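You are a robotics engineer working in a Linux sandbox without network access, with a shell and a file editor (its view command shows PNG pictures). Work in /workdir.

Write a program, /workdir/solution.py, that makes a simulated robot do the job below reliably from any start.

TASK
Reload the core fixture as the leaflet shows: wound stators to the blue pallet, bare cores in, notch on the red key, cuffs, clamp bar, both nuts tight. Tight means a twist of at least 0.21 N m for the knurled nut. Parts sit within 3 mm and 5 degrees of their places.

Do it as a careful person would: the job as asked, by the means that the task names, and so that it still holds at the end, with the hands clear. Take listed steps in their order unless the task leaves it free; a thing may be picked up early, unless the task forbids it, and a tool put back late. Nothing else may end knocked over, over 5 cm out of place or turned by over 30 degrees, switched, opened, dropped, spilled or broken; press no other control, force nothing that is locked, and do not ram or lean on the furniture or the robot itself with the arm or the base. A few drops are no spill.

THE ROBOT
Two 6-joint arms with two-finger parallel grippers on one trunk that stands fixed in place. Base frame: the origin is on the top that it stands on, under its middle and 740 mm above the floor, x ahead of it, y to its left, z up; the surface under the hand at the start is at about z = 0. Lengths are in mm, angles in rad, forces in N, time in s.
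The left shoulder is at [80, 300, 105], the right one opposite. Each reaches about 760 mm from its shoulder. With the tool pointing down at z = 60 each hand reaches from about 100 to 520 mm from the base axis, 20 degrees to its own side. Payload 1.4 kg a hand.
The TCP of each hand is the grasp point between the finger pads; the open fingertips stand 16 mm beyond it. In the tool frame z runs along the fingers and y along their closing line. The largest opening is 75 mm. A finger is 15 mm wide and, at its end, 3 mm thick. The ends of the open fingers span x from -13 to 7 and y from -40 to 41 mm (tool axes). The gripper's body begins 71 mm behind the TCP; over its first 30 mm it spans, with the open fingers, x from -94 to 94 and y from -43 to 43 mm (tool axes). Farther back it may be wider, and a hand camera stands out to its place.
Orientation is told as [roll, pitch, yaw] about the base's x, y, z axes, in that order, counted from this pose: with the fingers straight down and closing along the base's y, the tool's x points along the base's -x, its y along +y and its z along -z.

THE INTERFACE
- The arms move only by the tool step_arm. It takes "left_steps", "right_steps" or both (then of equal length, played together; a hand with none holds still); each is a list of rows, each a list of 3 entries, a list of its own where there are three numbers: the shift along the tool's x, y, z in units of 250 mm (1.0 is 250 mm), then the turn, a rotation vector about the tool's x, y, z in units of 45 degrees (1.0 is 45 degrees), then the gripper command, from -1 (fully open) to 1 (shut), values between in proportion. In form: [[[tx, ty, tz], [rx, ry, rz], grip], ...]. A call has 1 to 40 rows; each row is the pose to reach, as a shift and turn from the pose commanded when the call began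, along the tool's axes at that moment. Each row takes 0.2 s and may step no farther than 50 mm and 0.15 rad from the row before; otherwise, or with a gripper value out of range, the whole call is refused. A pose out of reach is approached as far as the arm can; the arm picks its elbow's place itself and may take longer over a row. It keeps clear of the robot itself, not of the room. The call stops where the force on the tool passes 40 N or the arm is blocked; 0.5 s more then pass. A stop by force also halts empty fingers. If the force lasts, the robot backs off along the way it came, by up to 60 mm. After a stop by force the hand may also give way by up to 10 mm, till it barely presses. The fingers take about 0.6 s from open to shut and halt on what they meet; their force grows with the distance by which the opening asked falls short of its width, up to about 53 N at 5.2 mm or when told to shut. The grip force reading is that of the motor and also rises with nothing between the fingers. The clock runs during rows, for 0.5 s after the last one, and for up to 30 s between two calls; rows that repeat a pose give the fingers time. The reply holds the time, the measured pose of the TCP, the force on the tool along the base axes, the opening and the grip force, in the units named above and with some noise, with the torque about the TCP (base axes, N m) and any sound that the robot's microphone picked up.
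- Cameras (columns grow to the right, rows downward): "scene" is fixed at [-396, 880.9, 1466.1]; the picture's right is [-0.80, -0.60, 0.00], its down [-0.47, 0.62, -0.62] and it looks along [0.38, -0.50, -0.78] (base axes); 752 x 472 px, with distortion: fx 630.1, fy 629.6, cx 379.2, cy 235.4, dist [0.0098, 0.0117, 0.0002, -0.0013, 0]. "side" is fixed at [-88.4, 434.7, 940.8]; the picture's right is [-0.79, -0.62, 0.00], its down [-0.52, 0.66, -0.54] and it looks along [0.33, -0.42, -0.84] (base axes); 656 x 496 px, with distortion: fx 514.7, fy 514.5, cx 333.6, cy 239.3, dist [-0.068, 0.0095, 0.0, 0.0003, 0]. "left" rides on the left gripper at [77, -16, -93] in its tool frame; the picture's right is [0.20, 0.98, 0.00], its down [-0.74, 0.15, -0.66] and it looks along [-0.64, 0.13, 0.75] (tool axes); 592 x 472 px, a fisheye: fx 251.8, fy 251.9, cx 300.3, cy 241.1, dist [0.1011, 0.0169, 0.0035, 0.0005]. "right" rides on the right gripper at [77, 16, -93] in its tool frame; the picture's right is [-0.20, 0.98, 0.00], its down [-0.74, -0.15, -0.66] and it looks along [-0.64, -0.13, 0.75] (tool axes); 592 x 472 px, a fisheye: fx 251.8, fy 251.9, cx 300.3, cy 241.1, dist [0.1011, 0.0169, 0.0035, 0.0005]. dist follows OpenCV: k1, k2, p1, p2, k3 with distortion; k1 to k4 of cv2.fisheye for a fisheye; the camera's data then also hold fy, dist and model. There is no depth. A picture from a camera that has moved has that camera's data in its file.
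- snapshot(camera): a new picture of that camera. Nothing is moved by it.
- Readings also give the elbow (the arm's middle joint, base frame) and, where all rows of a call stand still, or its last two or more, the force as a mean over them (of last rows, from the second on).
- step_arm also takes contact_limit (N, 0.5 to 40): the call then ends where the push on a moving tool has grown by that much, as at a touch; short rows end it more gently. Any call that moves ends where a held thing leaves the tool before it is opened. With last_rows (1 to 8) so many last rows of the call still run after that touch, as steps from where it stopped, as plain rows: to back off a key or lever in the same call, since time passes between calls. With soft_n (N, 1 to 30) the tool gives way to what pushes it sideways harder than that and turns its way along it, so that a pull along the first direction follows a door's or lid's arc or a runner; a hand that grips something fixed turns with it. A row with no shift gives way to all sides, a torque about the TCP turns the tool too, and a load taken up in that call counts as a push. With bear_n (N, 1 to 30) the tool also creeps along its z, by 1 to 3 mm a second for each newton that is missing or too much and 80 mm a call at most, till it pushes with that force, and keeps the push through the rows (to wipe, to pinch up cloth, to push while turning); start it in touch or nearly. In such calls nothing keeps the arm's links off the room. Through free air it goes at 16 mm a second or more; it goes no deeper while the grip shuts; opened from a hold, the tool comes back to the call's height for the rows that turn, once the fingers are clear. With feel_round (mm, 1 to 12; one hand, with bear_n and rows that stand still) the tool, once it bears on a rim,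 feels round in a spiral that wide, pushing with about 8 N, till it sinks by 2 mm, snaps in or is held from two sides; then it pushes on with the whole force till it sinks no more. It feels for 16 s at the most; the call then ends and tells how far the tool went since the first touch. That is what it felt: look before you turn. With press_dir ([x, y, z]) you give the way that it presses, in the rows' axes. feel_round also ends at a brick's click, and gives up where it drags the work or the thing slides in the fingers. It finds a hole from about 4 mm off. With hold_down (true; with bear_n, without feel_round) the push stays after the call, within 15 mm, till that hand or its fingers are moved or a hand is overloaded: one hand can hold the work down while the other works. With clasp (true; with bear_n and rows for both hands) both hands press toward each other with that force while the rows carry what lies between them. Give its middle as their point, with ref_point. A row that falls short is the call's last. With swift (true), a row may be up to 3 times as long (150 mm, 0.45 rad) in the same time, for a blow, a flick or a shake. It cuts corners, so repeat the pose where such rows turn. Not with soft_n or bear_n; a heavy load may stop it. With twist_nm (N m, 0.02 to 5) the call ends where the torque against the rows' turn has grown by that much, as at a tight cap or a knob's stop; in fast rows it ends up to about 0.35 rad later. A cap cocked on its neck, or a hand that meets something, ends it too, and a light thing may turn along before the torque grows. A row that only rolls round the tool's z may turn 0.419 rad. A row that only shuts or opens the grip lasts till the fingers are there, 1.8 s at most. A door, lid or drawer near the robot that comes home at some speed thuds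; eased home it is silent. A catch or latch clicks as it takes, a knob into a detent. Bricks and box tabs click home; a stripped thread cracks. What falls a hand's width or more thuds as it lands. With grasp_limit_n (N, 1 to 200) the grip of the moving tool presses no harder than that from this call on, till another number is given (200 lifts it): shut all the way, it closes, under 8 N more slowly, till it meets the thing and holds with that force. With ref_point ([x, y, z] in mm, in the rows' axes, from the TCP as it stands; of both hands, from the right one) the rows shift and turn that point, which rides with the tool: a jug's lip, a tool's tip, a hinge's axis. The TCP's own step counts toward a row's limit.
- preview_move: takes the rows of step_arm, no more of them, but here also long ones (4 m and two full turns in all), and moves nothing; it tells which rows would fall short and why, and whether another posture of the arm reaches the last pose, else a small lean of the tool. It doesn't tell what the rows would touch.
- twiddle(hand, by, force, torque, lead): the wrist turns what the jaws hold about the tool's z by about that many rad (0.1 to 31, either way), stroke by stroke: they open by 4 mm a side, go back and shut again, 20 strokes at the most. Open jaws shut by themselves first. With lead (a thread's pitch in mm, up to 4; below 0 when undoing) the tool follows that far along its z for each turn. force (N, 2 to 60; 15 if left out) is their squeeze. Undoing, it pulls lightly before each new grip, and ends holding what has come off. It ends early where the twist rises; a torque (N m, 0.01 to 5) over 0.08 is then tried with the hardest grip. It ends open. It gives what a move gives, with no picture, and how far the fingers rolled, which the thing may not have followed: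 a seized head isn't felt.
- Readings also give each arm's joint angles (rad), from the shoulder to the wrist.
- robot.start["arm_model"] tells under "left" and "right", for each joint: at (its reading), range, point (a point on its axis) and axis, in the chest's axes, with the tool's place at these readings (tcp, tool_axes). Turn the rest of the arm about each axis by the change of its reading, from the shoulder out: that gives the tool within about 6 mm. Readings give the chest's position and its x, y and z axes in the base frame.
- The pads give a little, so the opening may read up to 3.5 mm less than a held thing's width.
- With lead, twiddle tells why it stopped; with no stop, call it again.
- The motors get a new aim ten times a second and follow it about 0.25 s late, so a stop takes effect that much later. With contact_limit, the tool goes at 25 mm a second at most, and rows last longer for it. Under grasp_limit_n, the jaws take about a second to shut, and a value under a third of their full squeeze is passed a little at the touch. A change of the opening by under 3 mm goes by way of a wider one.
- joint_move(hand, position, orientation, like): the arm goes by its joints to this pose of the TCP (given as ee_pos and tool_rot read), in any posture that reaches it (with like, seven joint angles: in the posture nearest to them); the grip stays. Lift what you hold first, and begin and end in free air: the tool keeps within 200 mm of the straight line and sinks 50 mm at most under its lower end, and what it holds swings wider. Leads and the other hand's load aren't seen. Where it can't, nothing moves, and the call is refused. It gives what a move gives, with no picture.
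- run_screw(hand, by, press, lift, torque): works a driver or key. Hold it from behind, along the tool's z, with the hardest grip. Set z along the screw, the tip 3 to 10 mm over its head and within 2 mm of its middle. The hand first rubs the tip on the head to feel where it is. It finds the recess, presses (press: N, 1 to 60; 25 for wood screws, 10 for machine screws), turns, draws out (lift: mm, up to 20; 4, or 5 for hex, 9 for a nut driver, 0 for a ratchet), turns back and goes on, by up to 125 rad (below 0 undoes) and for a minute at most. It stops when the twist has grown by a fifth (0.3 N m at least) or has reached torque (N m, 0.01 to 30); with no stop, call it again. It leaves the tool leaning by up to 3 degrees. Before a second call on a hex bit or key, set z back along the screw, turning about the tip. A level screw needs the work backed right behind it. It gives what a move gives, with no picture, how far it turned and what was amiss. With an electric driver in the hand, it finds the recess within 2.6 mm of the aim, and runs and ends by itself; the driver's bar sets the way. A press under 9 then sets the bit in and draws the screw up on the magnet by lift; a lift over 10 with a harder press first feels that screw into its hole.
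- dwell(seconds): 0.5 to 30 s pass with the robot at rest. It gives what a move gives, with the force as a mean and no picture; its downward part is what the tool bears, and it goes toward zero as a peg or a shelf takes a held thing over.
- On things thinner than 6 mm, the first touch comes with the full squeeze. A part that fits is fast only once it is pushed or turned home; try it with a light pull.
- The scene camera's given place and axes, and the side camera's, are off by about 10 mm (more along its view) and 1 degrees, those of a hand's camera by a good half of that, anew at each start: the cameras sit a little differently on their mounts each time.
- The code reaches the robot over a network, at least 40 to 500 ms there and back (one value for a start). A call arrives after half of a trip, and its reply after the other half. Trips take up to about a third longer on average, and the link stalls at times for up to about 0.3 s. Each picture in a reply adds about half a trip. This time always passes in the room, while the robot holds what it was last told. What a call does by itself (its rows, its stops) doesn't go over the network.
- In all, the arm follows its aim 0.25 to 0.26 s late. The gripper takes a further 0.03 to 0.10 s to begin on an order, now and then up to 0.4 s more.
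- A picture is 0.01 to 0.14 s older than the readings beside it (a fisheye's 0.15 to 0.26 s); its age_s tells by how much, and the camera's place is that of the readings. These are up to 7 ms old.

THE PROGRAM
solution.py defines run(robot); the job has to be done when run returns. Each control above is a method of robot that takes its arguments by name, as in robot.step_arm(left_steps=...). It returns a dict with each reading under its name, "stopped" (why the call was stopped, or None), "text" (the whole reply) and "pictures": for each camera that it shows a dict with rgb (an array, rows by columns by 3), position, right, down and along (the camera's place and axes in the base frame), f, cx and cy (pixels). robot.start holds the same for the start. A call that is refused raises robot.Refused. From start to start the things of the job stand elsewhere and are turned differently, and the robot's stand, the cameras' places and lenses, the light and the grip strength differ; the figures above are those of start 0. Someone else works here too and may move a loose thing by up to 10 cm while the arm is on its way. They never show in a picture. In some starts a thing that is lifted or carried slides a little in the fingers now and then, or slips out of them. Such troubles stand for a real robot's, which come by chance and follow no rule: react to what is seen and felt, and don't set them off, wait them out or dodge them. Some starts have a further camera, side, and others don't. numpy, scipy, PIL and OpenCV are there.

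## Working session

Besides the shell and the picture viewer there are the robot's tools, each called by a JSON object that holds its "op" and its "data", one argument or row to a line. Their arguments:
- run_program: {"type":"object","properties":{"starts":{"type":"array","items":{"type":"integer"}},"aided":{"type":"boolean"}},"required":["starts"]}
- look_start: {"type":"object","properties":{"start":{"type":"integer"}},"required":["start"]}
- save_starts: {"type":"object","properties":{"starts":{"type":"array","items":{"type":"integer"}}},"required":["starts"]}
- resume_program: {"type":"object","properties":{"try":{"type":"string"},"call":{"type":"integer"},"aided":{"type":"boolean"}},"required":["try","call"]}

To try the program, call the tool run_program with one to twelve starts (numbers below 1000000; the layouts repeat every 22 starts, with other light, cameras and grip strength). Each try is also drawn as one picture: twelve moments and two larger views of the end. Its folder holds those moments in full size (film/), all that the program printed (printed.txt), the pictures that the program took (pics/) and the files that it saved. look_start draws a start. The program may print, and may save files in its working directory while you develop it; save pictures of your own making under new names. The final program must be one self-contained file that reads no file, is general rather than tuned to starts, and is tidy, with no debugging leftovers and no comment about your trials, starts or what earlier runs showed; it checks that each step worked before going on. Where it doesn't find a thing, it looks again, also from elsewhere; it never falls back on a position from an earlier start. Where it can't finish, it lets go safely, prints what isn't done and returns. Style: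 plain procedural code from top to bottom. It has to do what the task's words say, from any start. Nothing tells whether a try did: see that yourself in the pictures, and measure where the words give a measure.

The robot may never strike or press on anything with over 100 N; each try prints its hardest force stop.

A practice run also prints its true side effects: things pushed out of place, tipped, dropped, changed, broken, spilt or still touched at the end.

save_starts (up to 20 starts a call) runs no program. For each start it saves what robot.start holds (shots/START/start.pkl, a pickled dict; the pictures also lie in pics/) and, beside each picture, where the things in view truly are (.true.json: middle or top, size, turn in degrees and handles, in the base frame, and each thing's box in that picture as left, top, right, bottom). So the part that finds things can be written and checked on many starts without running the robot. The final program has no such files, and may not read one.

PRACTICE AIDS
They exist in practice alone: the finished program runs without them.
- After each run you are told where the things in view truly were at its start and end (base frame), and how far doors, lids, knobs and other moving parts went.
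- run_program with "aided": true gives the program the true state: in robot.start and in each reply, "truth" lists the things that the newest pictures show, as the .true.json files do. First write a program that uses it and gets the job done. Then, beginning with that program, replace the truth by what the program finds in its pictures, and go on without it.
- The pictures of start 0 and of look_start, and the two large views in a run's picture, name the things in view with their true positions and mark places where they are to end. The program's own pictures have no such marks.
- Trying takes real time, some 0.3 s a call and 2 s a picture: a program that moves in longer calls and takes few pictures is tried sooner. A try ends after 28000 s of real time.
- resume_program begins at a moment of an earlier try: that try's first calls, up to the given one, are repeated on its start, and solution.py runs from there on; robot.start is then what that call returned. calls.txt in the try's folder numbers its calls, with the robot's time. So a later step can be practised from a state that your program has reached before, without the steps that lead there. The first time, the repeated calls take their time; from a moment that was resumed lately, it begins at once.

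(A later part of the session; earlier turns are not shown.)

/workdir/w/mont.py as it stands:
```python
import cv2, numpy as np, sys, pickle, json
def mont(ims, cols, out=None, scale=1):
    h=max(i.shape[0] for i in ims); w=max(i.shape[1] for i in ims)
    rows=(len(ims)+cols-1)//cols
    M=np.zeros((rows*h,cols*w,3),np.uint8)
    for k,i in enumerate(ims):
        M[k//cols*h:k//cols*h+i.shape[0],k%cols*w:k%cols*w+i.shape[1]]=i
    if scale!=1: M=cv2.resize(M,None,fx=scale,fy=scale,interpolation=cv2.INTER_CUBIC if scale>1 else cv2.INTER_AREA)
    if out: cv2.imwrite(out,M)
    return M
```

View /workdir/w/side0.png

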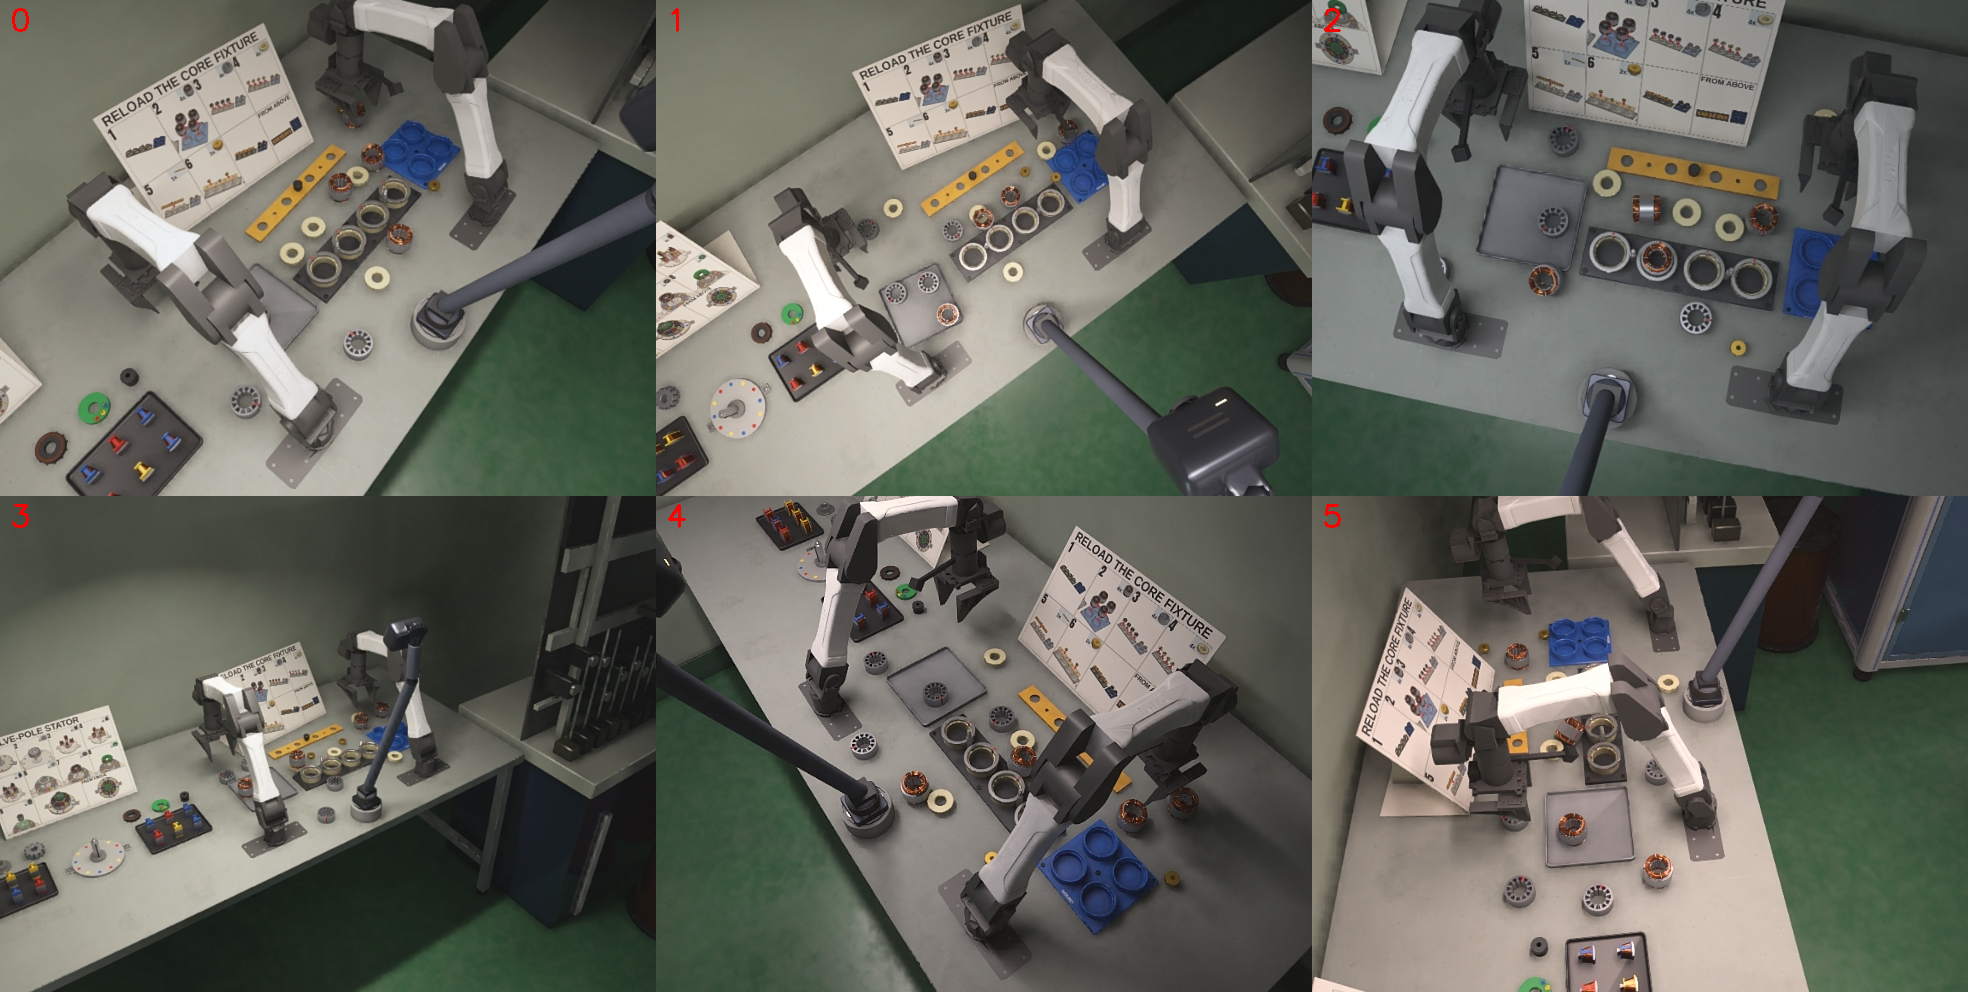

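View /workdir/w/scene0.png

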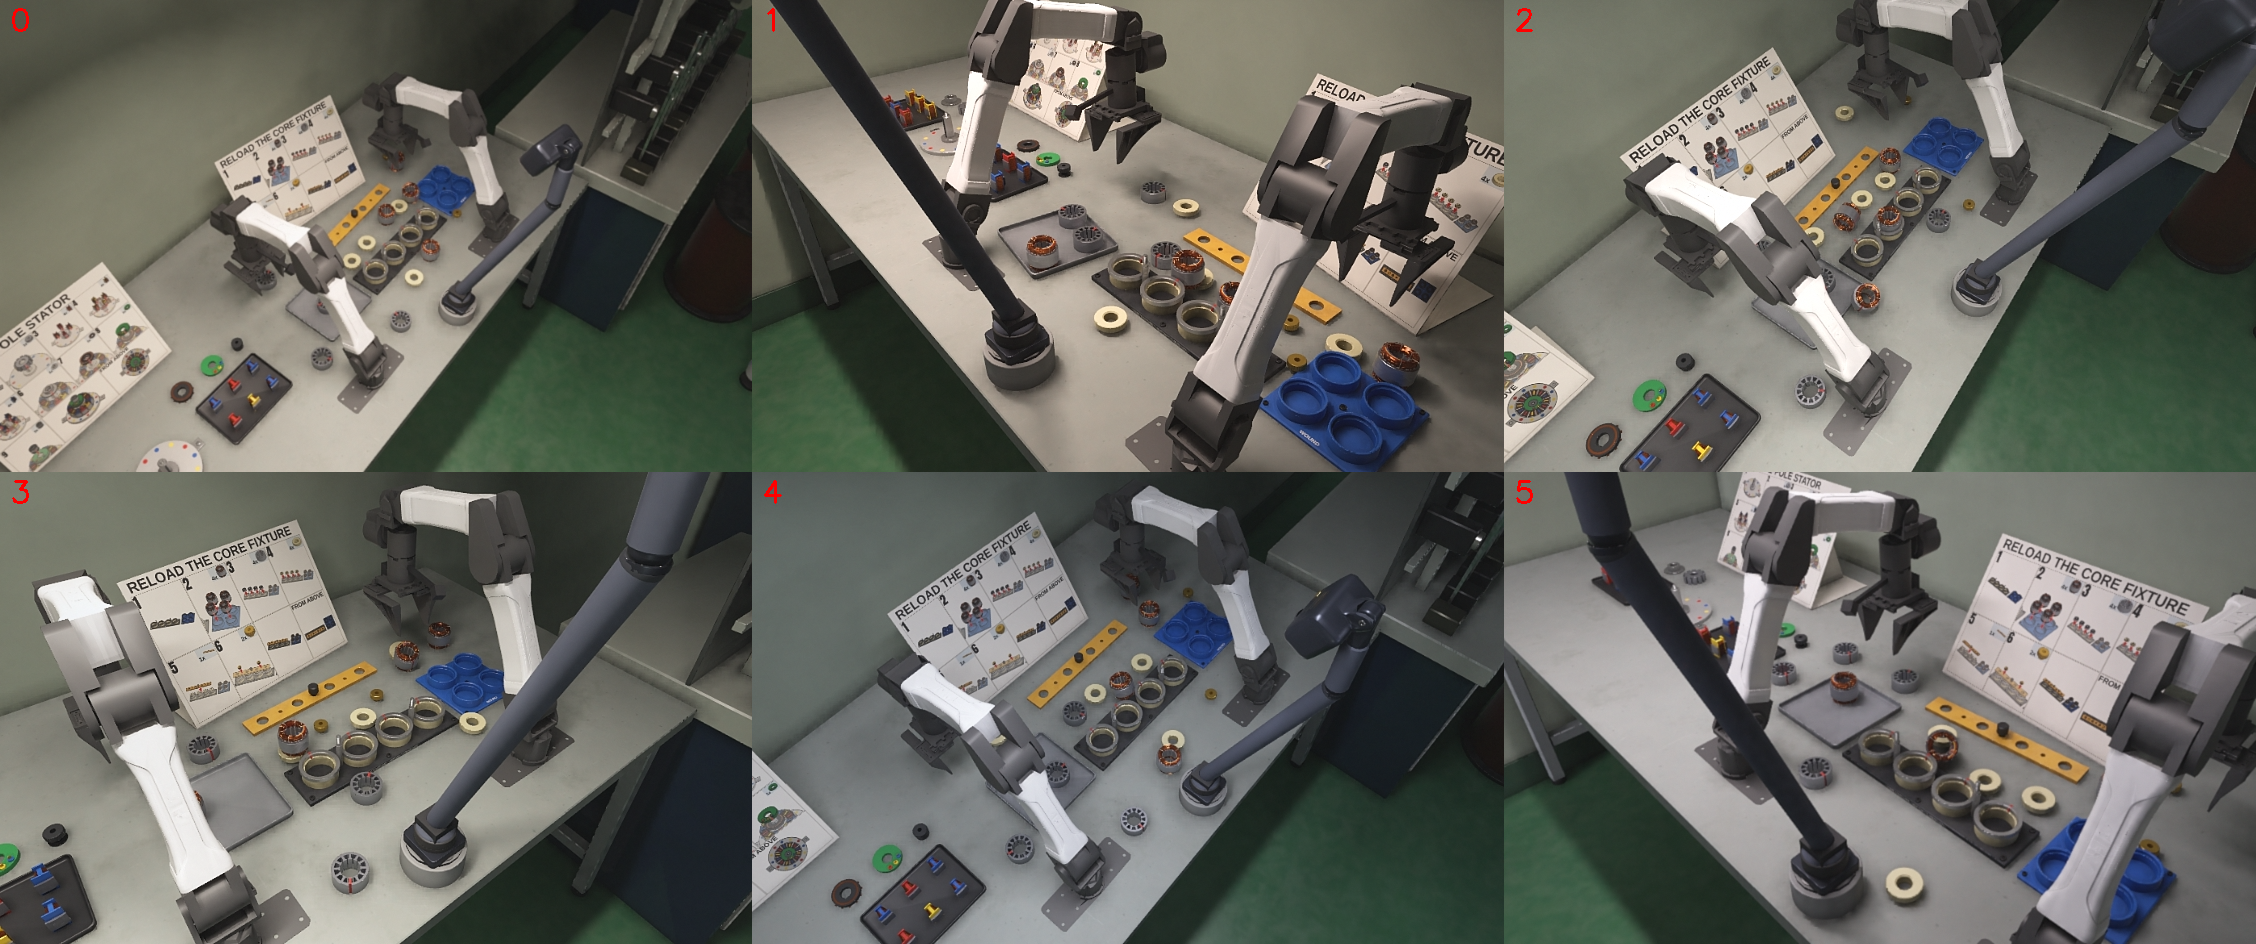

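```bash
cd /workdir; cat > w/truth.py <<'E'
import json,glob
def truth(s):
    T={}
    for f in glob.glob(f'/workdir/shots/{s}/pics/*.true.json'):
        for t in json.load(open(f))['things']:
            T[(t['name'],tuple(t['centre']))]=t
    return [T[k] for k in sorted(T)]
E
python3 -c "
import sys; sys.path.insert(0,'w')
from truth import *
ab={'small wound stator':'S','small bare core':'C','nylon cuff':'F','clamp bar':'B','knurled nut':'N'}
for s in list(range(26))+[44,45]:
    T=truth(s)
    print('==',s)
    for n,a in ab.items():
        print('  ',a,' '.join('(%d,%d,%d y%d%s)'%(*t['centre'],t['yaw'],(' T%d'%t['tilt'] if t['tilt'] else '')) for t in T if t['name']==n))
    o=[(t['name'],t['centre']) for t in T if t['name'] not in ab]
    if s<3: print(o)
"
```

```text
== 0
   S (166,-111,25 y169) (342,-258,29 y70 T13) (350,-143,25 y-112) (466,-348,25 y11)
   C (95,128,13 y-107) (189,341,13 y109) (286,208,17 y-22) (474,251,13 y-158)
   F (151,-11,9 y-58) (326,52,9 y-103) (334,-27,9 y13) (345,-202,9 y145)
   B (431,-88,16 y-88)
   N (189,-289,9 y167 T3) (512,-359,9 y128)
[('mandrel nut', [390.0, 445.0, 12.0])]
== 1
   S (161,182,29 y17) (308,-31,41 y6 T1) (319,-127,25 y-121) (381,-368,29 y-105 T11)
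   C (258,179,17 y-74) (283,264,17 y22) (336,50,13 y98) (473,235,13 y-161)
   F (154,-17,9 y104) (333,-33,9 y-99 T1) (375,-292,9 y-106 T4) (482,147,9 y-37)
   B (430,-80,16 y-90)
   N (297,-267,9 y-12 T4) (359,-206,9 y128)
[('mandrel nut', [390.0, 445.0, 12.0])]
== 2
   S (178,147,32 y12 T21) (245,-38,43 y-90) (337,-2,28 y-169 T90) (356,-210,25 y99)
   C (155,354,13 y120) (161,-123,13 y-179) (283,159,17 y56) (441,176,13 y-103)
   F (334,-156,9 y-91) (348,-75,9 y56) (374,79,9 y82) (573,-303,9 y-119)
   B (427,-74,16 y-90)
   N (124,-205,9 y74) (459,-449,9 y103)
[('mandrel nut', [390.0, 445.0, 12.0])]
== 3
   S (297,266,29 y-144) (325,50,42 y-57) (412,-292,31 y82 T20) (438,-417,25 y167)
   C (51,118,13 y55) (168,1,13 y-139) (405,280,13 y-5) (429,185,13 y101)
   F (177,-266,9 y-145 T3) (320,-103,9 y-107) (325,55,9 y-85) (454,-309,13 y37 T20)
   B (448,-68,16 y-86)
   N (352,-24,9 y128) (362,-170,9 y176)
== 4
   S (101,-12,25 y-119) (306,-93,31 y-174 T17) (403,-312,25 y-153) (503,-352,25 y65)
   C (69,145,13 y84) (207,339,13 y-15) (267,170,17 y178) (347,29,13 y104)
   F (128,-62,9 y78) (322,-186,9 y-108) (348,-44,9 y17) (444,185,9 y102)
   B (446,-93,16 y-89)
   N (138,-219,9 y120) (379,-445,9 y161)
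== 5
   S (163,426,25 y-95) (315,65,34 y15 T53) (319,319,29 y-116) (435,-196,25 y118)
   C (133,184,13 y175) (280,466,13 y161) (425,434,13 y160) (437,266,13 y-69)
   F (74,-77,9 y-8) (316,-29,9 y124) (343,-115,9 y-96) (358,98,9 y-91)
   B (438,26,16 y-86)
   N (371,-286,9 y-71 T3) (524,-251,9 y-98)
== 6
   S (166,-3,25 y-146) (297,-26,38 y-82 T9) (310,-117,30 y101 T15) (420,-295,25 y-42)
   C (82,90,13 y-4) (250,388,13 y-114) (405,210,13 y-15) (421,315,13 y172)
   F (258,-445,9 y124) (316,4,11 y-93 T10) (346,97,9 y-148) (349,-183,9 y-28)
   B (467,-36,16 y-85)
   N (143,-118,9 y-62) (609,-236,9 y-113)
== 7
   S (274,203,25 y151) (324,-206,25 y15) (395,-112,28 y-140 T90) (444,-577,28 y-40 T90)
   C (92,-88,13 y-178) (132,131,13 y155) (229,99,17 y25) (425,50,13 y97)
   F (172,-370,9 y69) (334,-75,9 y-55) (350,-161,13 y-68 T23) (471,164,9 y112)
   B (456,-173,16 y-96)
   N (330,-325,9 y-86) (434,-502,9 y-167)
== 8
   S (160,197,25 y-109) (245,162,43 y-90) (315,-44,42 y-28) (323,163,34 y51 T36)
   C (145,459,13 y47) (189,326,13 y-84) (291,344,17 y-121) (435,249,13 y84)
   F (171,-13,9 y110) (320,-44,9 y-79) (335,227,9 y-83) (377,45,9 y-107)
   B (475,2,16 y-83)
   N (358,155,12 y-82 T38) (432,-210,9 y-74)
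== 9
   S (130,-4,30 y105 T15) (298,-13,25 y153) (299,292,34 y135 T14) (378,-151,25 y-115)
   C (21,127,13 y107) (89,468,13 y142) (180,300,17 y143) (454,281,13 y-179)
   F (107,82,9 y-117) (284,136,9 y110) (406,-266,9 y-43) (434,374,9 y140)
   B (380,70,16 y-90)
   N (132,-61,9 y139) (284,-90,9 y-44)
== 10
   S (147,81,25 y136) (310,-80,30 y100 T15) (336,-280,31 y-12 T19) (379,-464,29 y17 T12)
   C (97,-101,13 y-63) (131,188,13 y119) (144,-9,13 y-156) (245,43,17 y-61)
   F (164,-219,9 y-78) (342,-173,9 y-78) (354,-324,12 y-64 T19) (465,111,9 y-138)
   B (446,-193,16 y-88)
   N (315,-240,9 y8) (424,-428,9 y-105)
== 11
   S (156,-27,25 y112) (188,514,25 y-3) (339,164,25 y-135) (378,-10,25 y10)
   C (136,186,13 y161) (256,432,17 y67) (354,472,17 y113) (433,307,13 y67)
   F (154,285,9 y72) (173,90,9 y-144) (333,232,9 y34) (349,-57,9 y-143 T4)
   B (469,72,16 y-93)
   N (427,-249,9 y-20) (573,-110,9 y-111)
== 12
   S (247,123,36 y-16 T21) (305,1,31 y98 T18) (308,-172,30 y94 T16) (403,-304,25 y-161)
   C (58,107,13 y-17) (130,6,13 y-54) (322,204,17 y-170) (474,152,13 y11)
   F (135,-141,9 y-109) (320,-85,9 y105) (332,56,9 y-90) (446,-367,9 y147)
   B (426,-73,16 y-98)
   N (185,-212,9 y-165) (314,-243,9 y-89)
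== 13
   S (148,4,25 y25) (311,-215,30 y-99 T14) (314,-38,31 y-66 T19) (397,-336,25 y138)
   C (106,173,13 y-103) (160,294,13 y87) (335,242,17 y-105) (429,195,17 y37)
   F (115,-142,9 y-146) (351,-135,9 y127) (356,52,9 y-97) (361,-41,13 y-101 T22)
   B (452,-100,16 y-82)
   N (443,-439,9 y87) (481,-331,9 y38)
== 14
   S (145,18,25 y80) (280,-370,38 y-147 T7) (316,-145,32 y75 T23) (486,-493,33 y164 T26)
   C (105,114,13 y74) (244,47,17 y153) (339,215,13 y117) (441,26,13 y114)
   F (166,-183,9 y-82) (170,-259,9 y-89) (320,-185,13 y-92 T23) (320,-68,9 y49)
   B (447,-209,16 y-92)
   N (347,-351,9 y-56) (509,-461,9 y-112)
== 15
   S (128,159,28 y-149 T90) (320,-77,31 y83 T20) (340,81,25 y2) (382,-260,33 y95 T27)
   C (230,390,17 y171) (325,289,17 y-67) (331,519,13 y-10) (492,306,13 y-85)
   F (144,82,9 y155) (334,190,9 y-96) (359,144,9 y174) (361,-91,13 y-137 T24)
   B (430,70,16 y-90)
   N (408,-235,11 y175 T27) (485,143,9 y75)
== 16
   S (147,-77,32 y20 T25) (165,231,25 y100) (330,95,25 y93) (357,-337,42 y80 T3)
   C (103,41,13 y12) (255,468,13 y-162) (292,247,17 y-61) (468,364,13 y4)
   F (106,140,9 y-21) (320,-141,9 y-37) (329,-59,9 y95) (472,266,9 y-49)
   B (430,20,16 y-90)
   N (181,-56,9 y-105) (377,-345,9 y-172)
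== 17
   S (161,1,25 y-93) (246,241,33 y73 T13) (306,15,31 y-104 T18) (349,-24,25 y69)
   C (97,167,13 y-156) (197,441,13 y-58) (291,462,13 y107) (340,314,17 y-119)
   F (173,-142,9 y130) (310,-84,10 y49 T7) (316,101,9 y-53) (431,343,9 y-113)
   B (453,69,16 y-96)
   N (385,-288,9 y156) (412,-131,9 y-37)
== 18
   S (182,-235,30 y-99 T16) (330,-143,25 y125) (354,-24,42 y83) (447,-283,25 y179)
   C (113,76,13 y-21) (297,354,13 y-119) (331,156,17 y-65) (355,54,13 y88)
   F (348,-197,9 y-78) (364,-29,9 y-85) (377,-441,9 y-158 T4) (497,128,9 y-73)
   B (430,-80,16 y-90)
   N (172,-59,9 y40) (377,-297,9 y165)
== 19
   S (161,94,25 y-78) (302,-46,31 y138 T17) (310,128,30 y129 T15) (446,-102,25 y-164)
   C (98,492,13 y18) (177,341,13 y38) (203,572,13 y92) (498,435,13 y26)
   F (143,-8,9 y58) (144,190,9 y160) (342,59,9 y-107) (381,-87,9 y-92 T3)
   B (454,155,16 y-79)
   N (376,-225,9 y177) (480,-219,9 y14)
== 20
   S (308,161,29 y-82) (319,82,28 y52 T90) (328,-246,25 y-127) (356,-81,25 y-173)
   C (144,155,13 y-173) (170,49,13 y-89) (308,236,17 y88) (431,259,13 y-161)
   F (83,-123,9 y-112) (349,28,9 y-122) (435,152,9 y1) (545,-242,9 y-117)
   B (446,-67,16 y-89)
   N (316,-115,9 y-23) (405,-342,9 y163)
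== 21
   S (154,-25,25 y-172) (321,-347,25 y-136) (402,-496,25 y138) (437,84,25 y76)
   C (68,147,13 y32) (246,92,17 y-80) (327,-53,13 y120) (526,127,13 y-55)
   F (123,-123,9 y170) (342,-223,9 y119) (342,-135,9 y-85) (372,-266,9 y-77)
   B (426,-136,16 y-90)
   N (185,-332,9 y38) (416,-417,9 y-156)
== 22
   S (166,-111,25 y169) (342,-258,29 y70 T13) (350,-143,25 y-112) (466,-348,25 y11)
   C (95,128,13 y-107) (189,341,13 y109) (286,208,17 y-22) (474,251,13 y-158)
   F (151,-11,9 y-58) (326,52,9 y-103) (334,-27,9 y13) (345,-202,9 y145)
   B (431,-88,16 y-88)
   N (189,-289,9 y167 T3) (512,-359,9 y128)
== 23
   S (161,182,29 y17) (308,-31,41 y6 T1) (319,-127,25 y-121) (381,-368,29 y-105 T11)
   C (258,179,17 y-74) (283,264,17 y22) (336,50,13 y98) (473,235,13 y-161)
   F (154,-17,9 y104) (333,-33,9 y-99 T1) (375,-292,9 y-106 T4) (482,147,9 y-37)
   B (430,-80,16 y-90)
   N (297,-267,9 y-12 T4) (359,-206,9 y128)
== 24
   S (178,147,32 y12 T21) (245,-38,43 y-90) (337,-2,28 y-169 T90) (356,-210,25 y99)
   C (155,354,13 y120) (161,-123,13 y-179) (283,159,17 y56) (441,176,13 y-103)
   F (334,-156,9 y-91) (348,-75,9 y56) (374,79,9 y82) (573,-303,9 y-119)
   B (427,-74,16 y-90)
   N (124,-205,9 y74) (459,-449,9 y103)
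== 25
   S (297,266,29 y-144) (325,50,42 y-57) (412,-292,31 y82 T20) (438,-417,25 y167)
   C (51,118,13 y55) (168,1,13 y-139) (405,280,13 y-5) (429,185,13 y101)
   F (177,-266,9 y-145 T3) (320,-103,9 y-107) (325,55,9 y-85) (454,-309,13 y37 T20)
   B (448,-68,16 y-86)
   N (352,-24,9 y128) (362,-170,9 y176)
== 44
   S (166,-111,25 y169) (342,-258,29 y70 T13) (350,-143,25 y-112) (466,-348,25 y11)
   C (95,128,13 y-107) (189,341,13 y109) (286,208,17 y-22) (474,251,13 y-158)
   F (151,-11,9 y-58) (326,52,9 y-103) (334,-27,9 y13) (345,-202,9 y145)
   B (431,-88,16 y-88)
   N (189,-289,9 y167 T3) (512,-359,9 y128)
== 45
   S (161,182,29 y17) (308,-31,41 y6 T1) (319,-127,25 y-121) (381,-368,29 y-105 T11)
   C (258,179,17 y-74) (283,264,17 y22) (336,50,13 y98) (473,235,13 y-161)
   F (154,-17,9 y104) (333,-33,9 y-99 T1) (375,-292,9 y-106 T4) (482,147,9 y-37)
   B (430,-80,16 y-90)
   N (297,-267,9 y-12 T4) (359,-206,9 y128)
```

```bash
cd /workdir; cat > solution.py <<'E'
import numpy as np, time, os, sys
from scipy.spatial.transform import Rotation as Rot
R0=np.diag([-1.,1,-1])
def rmat(rpy): return Rot.from_euler('xyz',rpy).as_matrix()@R0
def run(robot):
    print(os.getcwd(), os.cpu_count(), [m for m in dir(robot) if not m.startswith('_')])
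    cmd={h:(np.array(robot.start[h+'_ee_pos']),rmat(robot.start[h+'_tool_rot'])) for h in ('left','right')}
    def go(h,p,rpy,g=-1,hold=2):
        p0,Ra=cmd[h]; p=np.array(p,float); Rb=rmat(rpy)
        d=Ra.T@(p-p0); rv=Rot.from_matrix(Ra.T@Rb).as_rotvec()
        n=int(max(1,np.ceil(np.linalg.norm(d)/35),np.ceil(np.linalg.norm(rv)/0.14)))
        rows=[[list(d*min(k,n)/n/250),list(rv*min(k,n)/n/(np.pi/4)),g] for k in range(1,n+1+hold)]
        t=time.time()
        r=robot.step_arm(**{h+'_steps':rows})
        cmd[h]=(p,Rb)
        print(h,p,rpy,'->',r[h+'_ee_pos'],r[h+'_tool_rot'],r[h+'_contact_force'],r['stopped'],list(r['pictures']),'%.1f'%(time.time()-t))
        return r
    def snap(c):
        t=time.time(); r=robot.snapshot(camera=c); print('snap',c,list(r['pictures']),'%.1f'%(time.time()-t)); return r
    r=go('right',[300,-300,200],[0,0,0]); print(r['text']); print(r.keys())
    r=snap('right'); print(r['text'])
    go('right',[300,-120,200],[0,0,0]); snap('right')
    go('right',[300,-120,110],[0,0,0]); snap('right')
    go('right',[250,-120,90],[0,0,0]); snap('right')
    go('right',[250,-120,90],[0,0,1.2]); snap('right')
    go('right',[250,-120,120],[0,0,0],g=1); snap('right')
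    go('right',[350,-60,200],[0,-0.7,0]); snap('right')
    go('right',[450,-60,180],[0,-0.5,0]); snap('right')
    go('right',[450,40,180],[0,-0.5,0]); snap('right')
    go('right',[350,-100,200],[0,0,0])
    go('right',[300,-360,120],[0,0,0]); snap('right')
    go('right',[260,-380,70],[0,0,0]); snap('right')
    go('right',[300,-200,150],[0,0,0])
    go('left',[300,200,90],[0,0,0]); snap('left')
    go('left',[330,60,70],[0,0,0]); snap('left')
    go('left',[330,100,200],[0,0,-1.57]); snap('left')
    go('left',[330,50,200],[0.6,0,-1.57]); snap('left')
    go('left',[330,50,200],[-0.6,0,-1.57]); snap('left')
E
```

```text
(no output)
```

{"op": "run_program", "data": {
  "starts": [0]
}}

```text
start 0: the program ran to its end; ended at 39 s after 34 calls; force stops 0; side effects: none; picture: runs/003_start0/film.png
truly, at the start (base frame, mm): small wound stator middle [166.0, -111.0, 25.0], turned 169.0 degrees; small bare core middle [286.0, 208.0, 17.0], turned -22.0 degrees; nylon cuff middle [326.0, 52.0, 9.0], turned -103.0 degrees; small wound stator middle [342.0, -258.0, 29.0], turned 70.0 degrees; small bare core middle [95.0, 128.0, 13.0], turned -107.0 degrees; nylon cuff middle [334.0, -27.0, 9.0], turned 13.0 degrees; small wound stator middle [466.0, -348.0, 25.0], turned 11.0 degrees; small bare core middle [474.0, 251.0, 13.0], turned -158.0 degrees; nylon cuff middle [345.0, -202.0, 9.0], turned 145.0 degrees; small wound stator middle [350.0, -143.0, 25.0], turned -112.0 degrees; small bare core middle [189.0, 341.0, 13.0], turned 109.0 degrees; nylon cuff middle [151.0, -11.0, 9.0], turned -58.0 degrees; clamp bar middle [431.0, -88.0, 16.0], turned -88.0 degrees; knurled nut middle [189.0, -289.0, 9.0], turned 167.0 degrees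; knurled nut middle [512.0, -359.0, 9.0], turned 128.0 degrees; mandrel nut middle [390.0, 445.0, 12.0], turned -90.0 degrees
truly, at the end (base frame, mm): small wound stator middle [166.0, -111.0, 25.0], turned 169.0 degrees; small bare core middle [286.0, 208.0, 17.0], turned -22.0 degrees; nylon cuff middle [326.0, 52.0, 9.0], turned -103.0 degrees; small wound stator middle [342.0, -258.0, 29.0], turned 70.0 degrees; small bare core middle [95.0, 128.0, 13.0], turned -107.0 degrees; nylon cuff middle [334.0, -27.0, 9.0], turned 13.0 degrees; small wound stator middle [466.0, -348.0, 25.0], turned 11.0 degrees; small bare core middle [474.0, 251.0, 13.0], turned -158.0 degrees; nylon cuff middle [345.0, -202.0, 9.0], turned 145.0 degrees; small wound stator middle [350.0, -143.0, 25.0], turned -112.0 degrees; small bare core middle [189.0, 341.0, 13.0], turned 109.0 degrees; nylon cuff middle [151.0, -11.0, 9.0], turned -58.0 degrees; clamp bar middle [431.0, -88.0, 16.0], turned -88.0 degrees; knurled nut middle [189.0, -289.0, 9.0], turned 167.0 degrees; knurled nut middle [512.0, -359.0, 9.0], turned 128.0 degrees; grey core tray middle [287.0, 200.0, 7.0], turned -90.0 degrees
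'right_elbow', 'right hand out of reach, approached as far as the arm can', "right joints allow a turn about the tool's z of", 'chest position', 'chest axes', 'pictures'])
snap right ['right'] 2.2
taken
right [ 300. -120.  200.] [0, 0, 0] -> [325.6, -200.0, 173.8] [0.011, -0.005, 0.014] [-4.0, -1.1, -2.3] None [] 1.1
snap right ['right'] 1.9
right [ 300. -120.  110.] [0, 0, 0] -> [329.0, -198.5, 86.6] [0.011, -0.009, 0.005] [1.5, 0.7, 1.3] None [] 1.2
snap right ['right'] 1.9
right [ 250. -120.   90.] [0, 0, 0] -> [281.2, -201.2, 62.8] [0.005, 0.01, 0.002] [3.2, 0.3, -0.1] None [] 1.0
snap right ['right'] 1.8
right [ 250. -120.   90.] [0, 0, 1.2] -> [286.0, -195.5, 62.9] [-0.012, -0.021, 1.18] [3.0, 0.5, 0.6] None [] 2.3
snap right ['right'] 2.0
right [ 250. -120.  120.] [0, 0, 0] -> [276.6, -199.2, 87.8] [-0.002, 0.01, 0.018] [-1.1, -0.2, -1.7] None [] 2.2
snap right ['right'] 2.2
right [350. -60. 200.] [0, -0.7, 0] -> [373.2, -143.2, 162.8] [-0.019, -0.66, 0.016] [0.0, -0.3, -2.3] None [] 1.4
snap right ['right'] 1.8
right [450. -60. 180.] [0, -0.5, 0] -> [478.8, -139.3, 157.4] [0.01, -0.518, -0.017] [-3.9, -1.1, -2.1] None [] 1.2
snap right ['right'] 1.7
right [450.  40. 180.] [0, -0.5, 0] -> [478.3, -40.5, 160.6] [0.019, -0.513, 0.002] [-5.2, -5.1, -3.3] None [] 1.4
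snap right ['right'] 2.0
right [ 350. -100.  200.] [0, 0, 0] -> [405.8, -152.5, 162.5] [-0.005, -0.108, -0.017] [5.0, 2.0, 2.2] None [] 1.6
right [ 300. -360.  120.] [0, 0, 0] -> [357.9, -413.3, 86.9] [-0.004, -0.117, -0.016] [1.3, 0.0, 2.1] None [] 1.9
snap right ['right'] 1.9
right [ 260. -380.   70.] [0, 0, 0] -> [317.7, -429.1, 23.7] [0.016, -0.072, -0.01] [3.7, 0.1, 0.8] None [] 1.1
snap right ['right'] 2.0
right [ 300. -200.  150.] [0, 0, 0] -> [352.0, -255.7, 112.5] [0.003, -0.121, 0.005] [-4.0, -1.2, -1.4] None [] 1.5
left [300. 200.  90.] [0, 0, 0] -> [301.4, 200.9, 88.0] [-0.003, 0.021, -0.009] [3.5, -0.8, 1.1] None [] 1.2
snap left ['left'] 1.9
left [330.  60.  70.] [0, 0, 0] -> [327.8, 61.6, 72.1] [-0.014, 0.0, -0.007] [-4.1, 3.0, -1.0] None [] 1.3
snap left ['left'] 2.1
left [330. 100. 200.] [0, 0, -1.57] -> [328.1, 86.5, 145.6] [-0.008, 0.009, -0.971] [-1.4, 2.2, -1.8] None [] 1.8
snap left ['left'] 2.0
left [330.  50. 200.] [0.6, 0, -1.57] -> [353.1, 48.1, 154.6] [0.586, 0.005, -1.012] [-2.0, 5.3, -2.8] None [] 1.8
snap left ['left'] 1.9
left [330.  50. 200.] [-0.6, 0, -1.57] -> [357.8, 45.4, 155.8] [0.334, -0.026, -0.995] [-3.9, 4.9, -3.2] None [] 1.0
snap left ['left'] 2.2
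```

```bash
cd /workdir; ls runs/003_start0 runs/003_start0/pics; cat runs/003_start0/printed.txt | cut -c1-1200 | head -40; cat runs/003_start0/calls.txt | cut -c1-300 | head -40
```

```text
runs/003_start0:
calls.txt
film
film.png
pics
printed.txt
solution.py

runs/003_start0/pics:
000_left.json
000_left.png
000_right.json
000_right.png
000_scene.json
000_scene.png
000_side.json
000_side.png
002_right.json
002_right.png
004_right.json
004_right.png
006_right.json
006_right.png
009_right.json
009_right.png
011_right.json
011_right.png
014_right.json
014_right.png
016_right.json
016_right.png
018_right.json
018_right.png
021_right.json
021_right.png
024_right.json
024_right.png
027_right.json
027_right.png
030_left.json
030_left.png
033_left.json
033_left.png
035_left.json
035_left.png
037_left.json
037_left.png
040_left.json
040_left.png
/workdir/runs/003_start0 2 ['Refused', 'start']
right [ 300. -300.  200.] [0, 0, 0] -> [335.1, -296.7, 174.4] [0.009, -0.007, -0.007] [3.6, 0.5, 2.7] None [] 1.2
clock: 1.3
left_ee_pos: [397.9, 294.0, 116.8]
left_tool_rot: [-0.009, 0.01, 0.003]
left_contact_force: [0.6, -0.2, 0.2]
left_wrist_torque: [0.0, -0.05, 0.0]
left_gripper_width: 75.0
left_grasp_force: 0.0
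left_joint angles: [0.01, 0.442, 0.0, 1.319, 1.391, 1.562, 0.014]
left_elbow: [195.3, 299.5, 344.8]
right_ee_pos: [335.1, -296.7, 174.4]
right_tool_rot: [0.009, -0.007, -0.007]
right_contact_force: [3.6, 0.5, 2.7]
right_wrist_torque: [0.03, -0.04, -0.01]
right_gripper_width: 75.0
right_grasp_force: 0.1
right_joint angles: [0.007, 0.192, 0.0, 1.415, 1.525, 1.562, 0.014]
right_elbow: [129.6, -299.9, 364.5]
right hand out of reach, approached as far as the arm can: row 3 (row 3: joint 4 at its end (1 is at the shoulder); short by 6.0 mm and 0.0 rad)
right joints allow a turn about the tool's z of: [2.094, -2.094]
chest position: [0.1, -0.1, 105.0]
chest axes: [[1.0, 0.0, 0.0], [0.0, 1.0, 0.0], [0.0, 0.0, 1.0]]
dict_keys(['stopped', 'text', 'clock', 'left_ee_pos', 'left_tool_rot', 'left_contact_force', 'left_wrist_torque', 'left_gripper_width', 'left_grasp_force', 'left_joint angles', 'left_elbow', 'right_ee_pos', 'right_tool_rot', 'right_contact_force', 'right_wrist_torque', 'right_gripper_width', 'right_grasp_force', 'right_joint angles', 'right_elbow', 'right hand out of reach, approached as far as the arm can', "right joints allow a turn about the tool's z of", 'chest position', 'chest axes', 'pictures'])
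snap right ['right'] 2.2
taken
right [ 300. -120.  200.] [0, 0, 0] -> [325.6, -200.0, 173.8] [0.011, -0.005, 0.014] [-4.0, -1.1, -2.3] None [] 1.1
snap right ['right'] 1.9
right [ 300. -120.  110.] [0, 0, 0] -> [329.0, -198.5, 86.6] [0.011, -0.009, 0.005] [1.5, 0.7, 1.3] None [] 1.2
snap right ['right'] 1.9
right [ 250. -120.   90.] [0, 0, 0] -> [281.2, -201.2, 62.8] [0.005, 0.01, 0.002] [3.2, 0.3, -0.1] None [] 1.0
snap right ['right'] 1.8
right [ 250. -120.   90.] [0, 0, 1.2] -> [286.0, -195.5, 62.9] [-0.012, -0.021, 1.18] [3.0, 0.5, 0.6] None [] 2.3
snap right ['right'] 2.0
right [ 250. -120.  120.] [0, 0, 0] -> [276.6, -199.2, 87.8] [-0.002, 0.01, 0.018] [-1.1, -0.2, -1.7] None [] 2.2
snap right ['right'] 2.2
right [350. -60. 200.] [0, -0.7, 0] -> [373.2, -143.2, 162.8] [-0.019, -0.66, 0.016] [0.0, -0.3, -2.3] None [] 1.4
snap right ['right'] 1.8
right [450. -60. 180.] [0, -0.5, 0] -> [478.8, -139.3, 157.4] [0.01, -0.518, -0.017] [-3.9, -1.1, -2.1] None [] 1.2
snap right ['right'] 1.7
1 1.3 s step_arm
2 1.5 s snapshot
3 3.0 s step_arm
4 3.2 s snapshot
5 4.9 s step_arm
6 5.1 s snapshot
7 6.6 s step_arm
8 6.8 s snapshot
9 9.8 s step_arm
10 9.9 s snapshot
11 12.9 s step_arm
12 13.1 s snapshot
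13 15.2 s step_arm
14 15.4 s snapshot
15 17.1 s step_arm
16 17.3 s snapshot
17 19.0 s step_arm
18 19.2 s snapshot
19 20.9 s step_arm
20 23.6 s step_arm
21 23.8 s snapshot
22 25.3 s step_arm
23 25.5 s snapshot
24 27.9 s step_arm
25 29.7 s step_arm
26 29.9 s snapshot
27 32.1 s step_arm
28 32.2 s snapshot
29 34.6 s step_arm
30 34.7 s snapshot
31 36.9 s step_arm
32 37.1 s snapshot
33 38.4 s step_arm
34 38.6 s snapshot
```

```bash
cd /workdir; python3 -c "
import sys,glob; sys.path.insert(0,'w')
from mont import *
fs=sorted(glob.glob('runs/003_start0/pics/0*t.png'))[2:]
ims=[]
for f in fs:
    im=cv2.imread(f); cv2.putText(im,f[-13:-4],(10,30),0,0.7,(0,0,255),2); ims.append(im)
mont(ims[:9],3,'w/a.png'); mont(ims[9:],3,'w/b.png')
"
```

```text
(no output)
```

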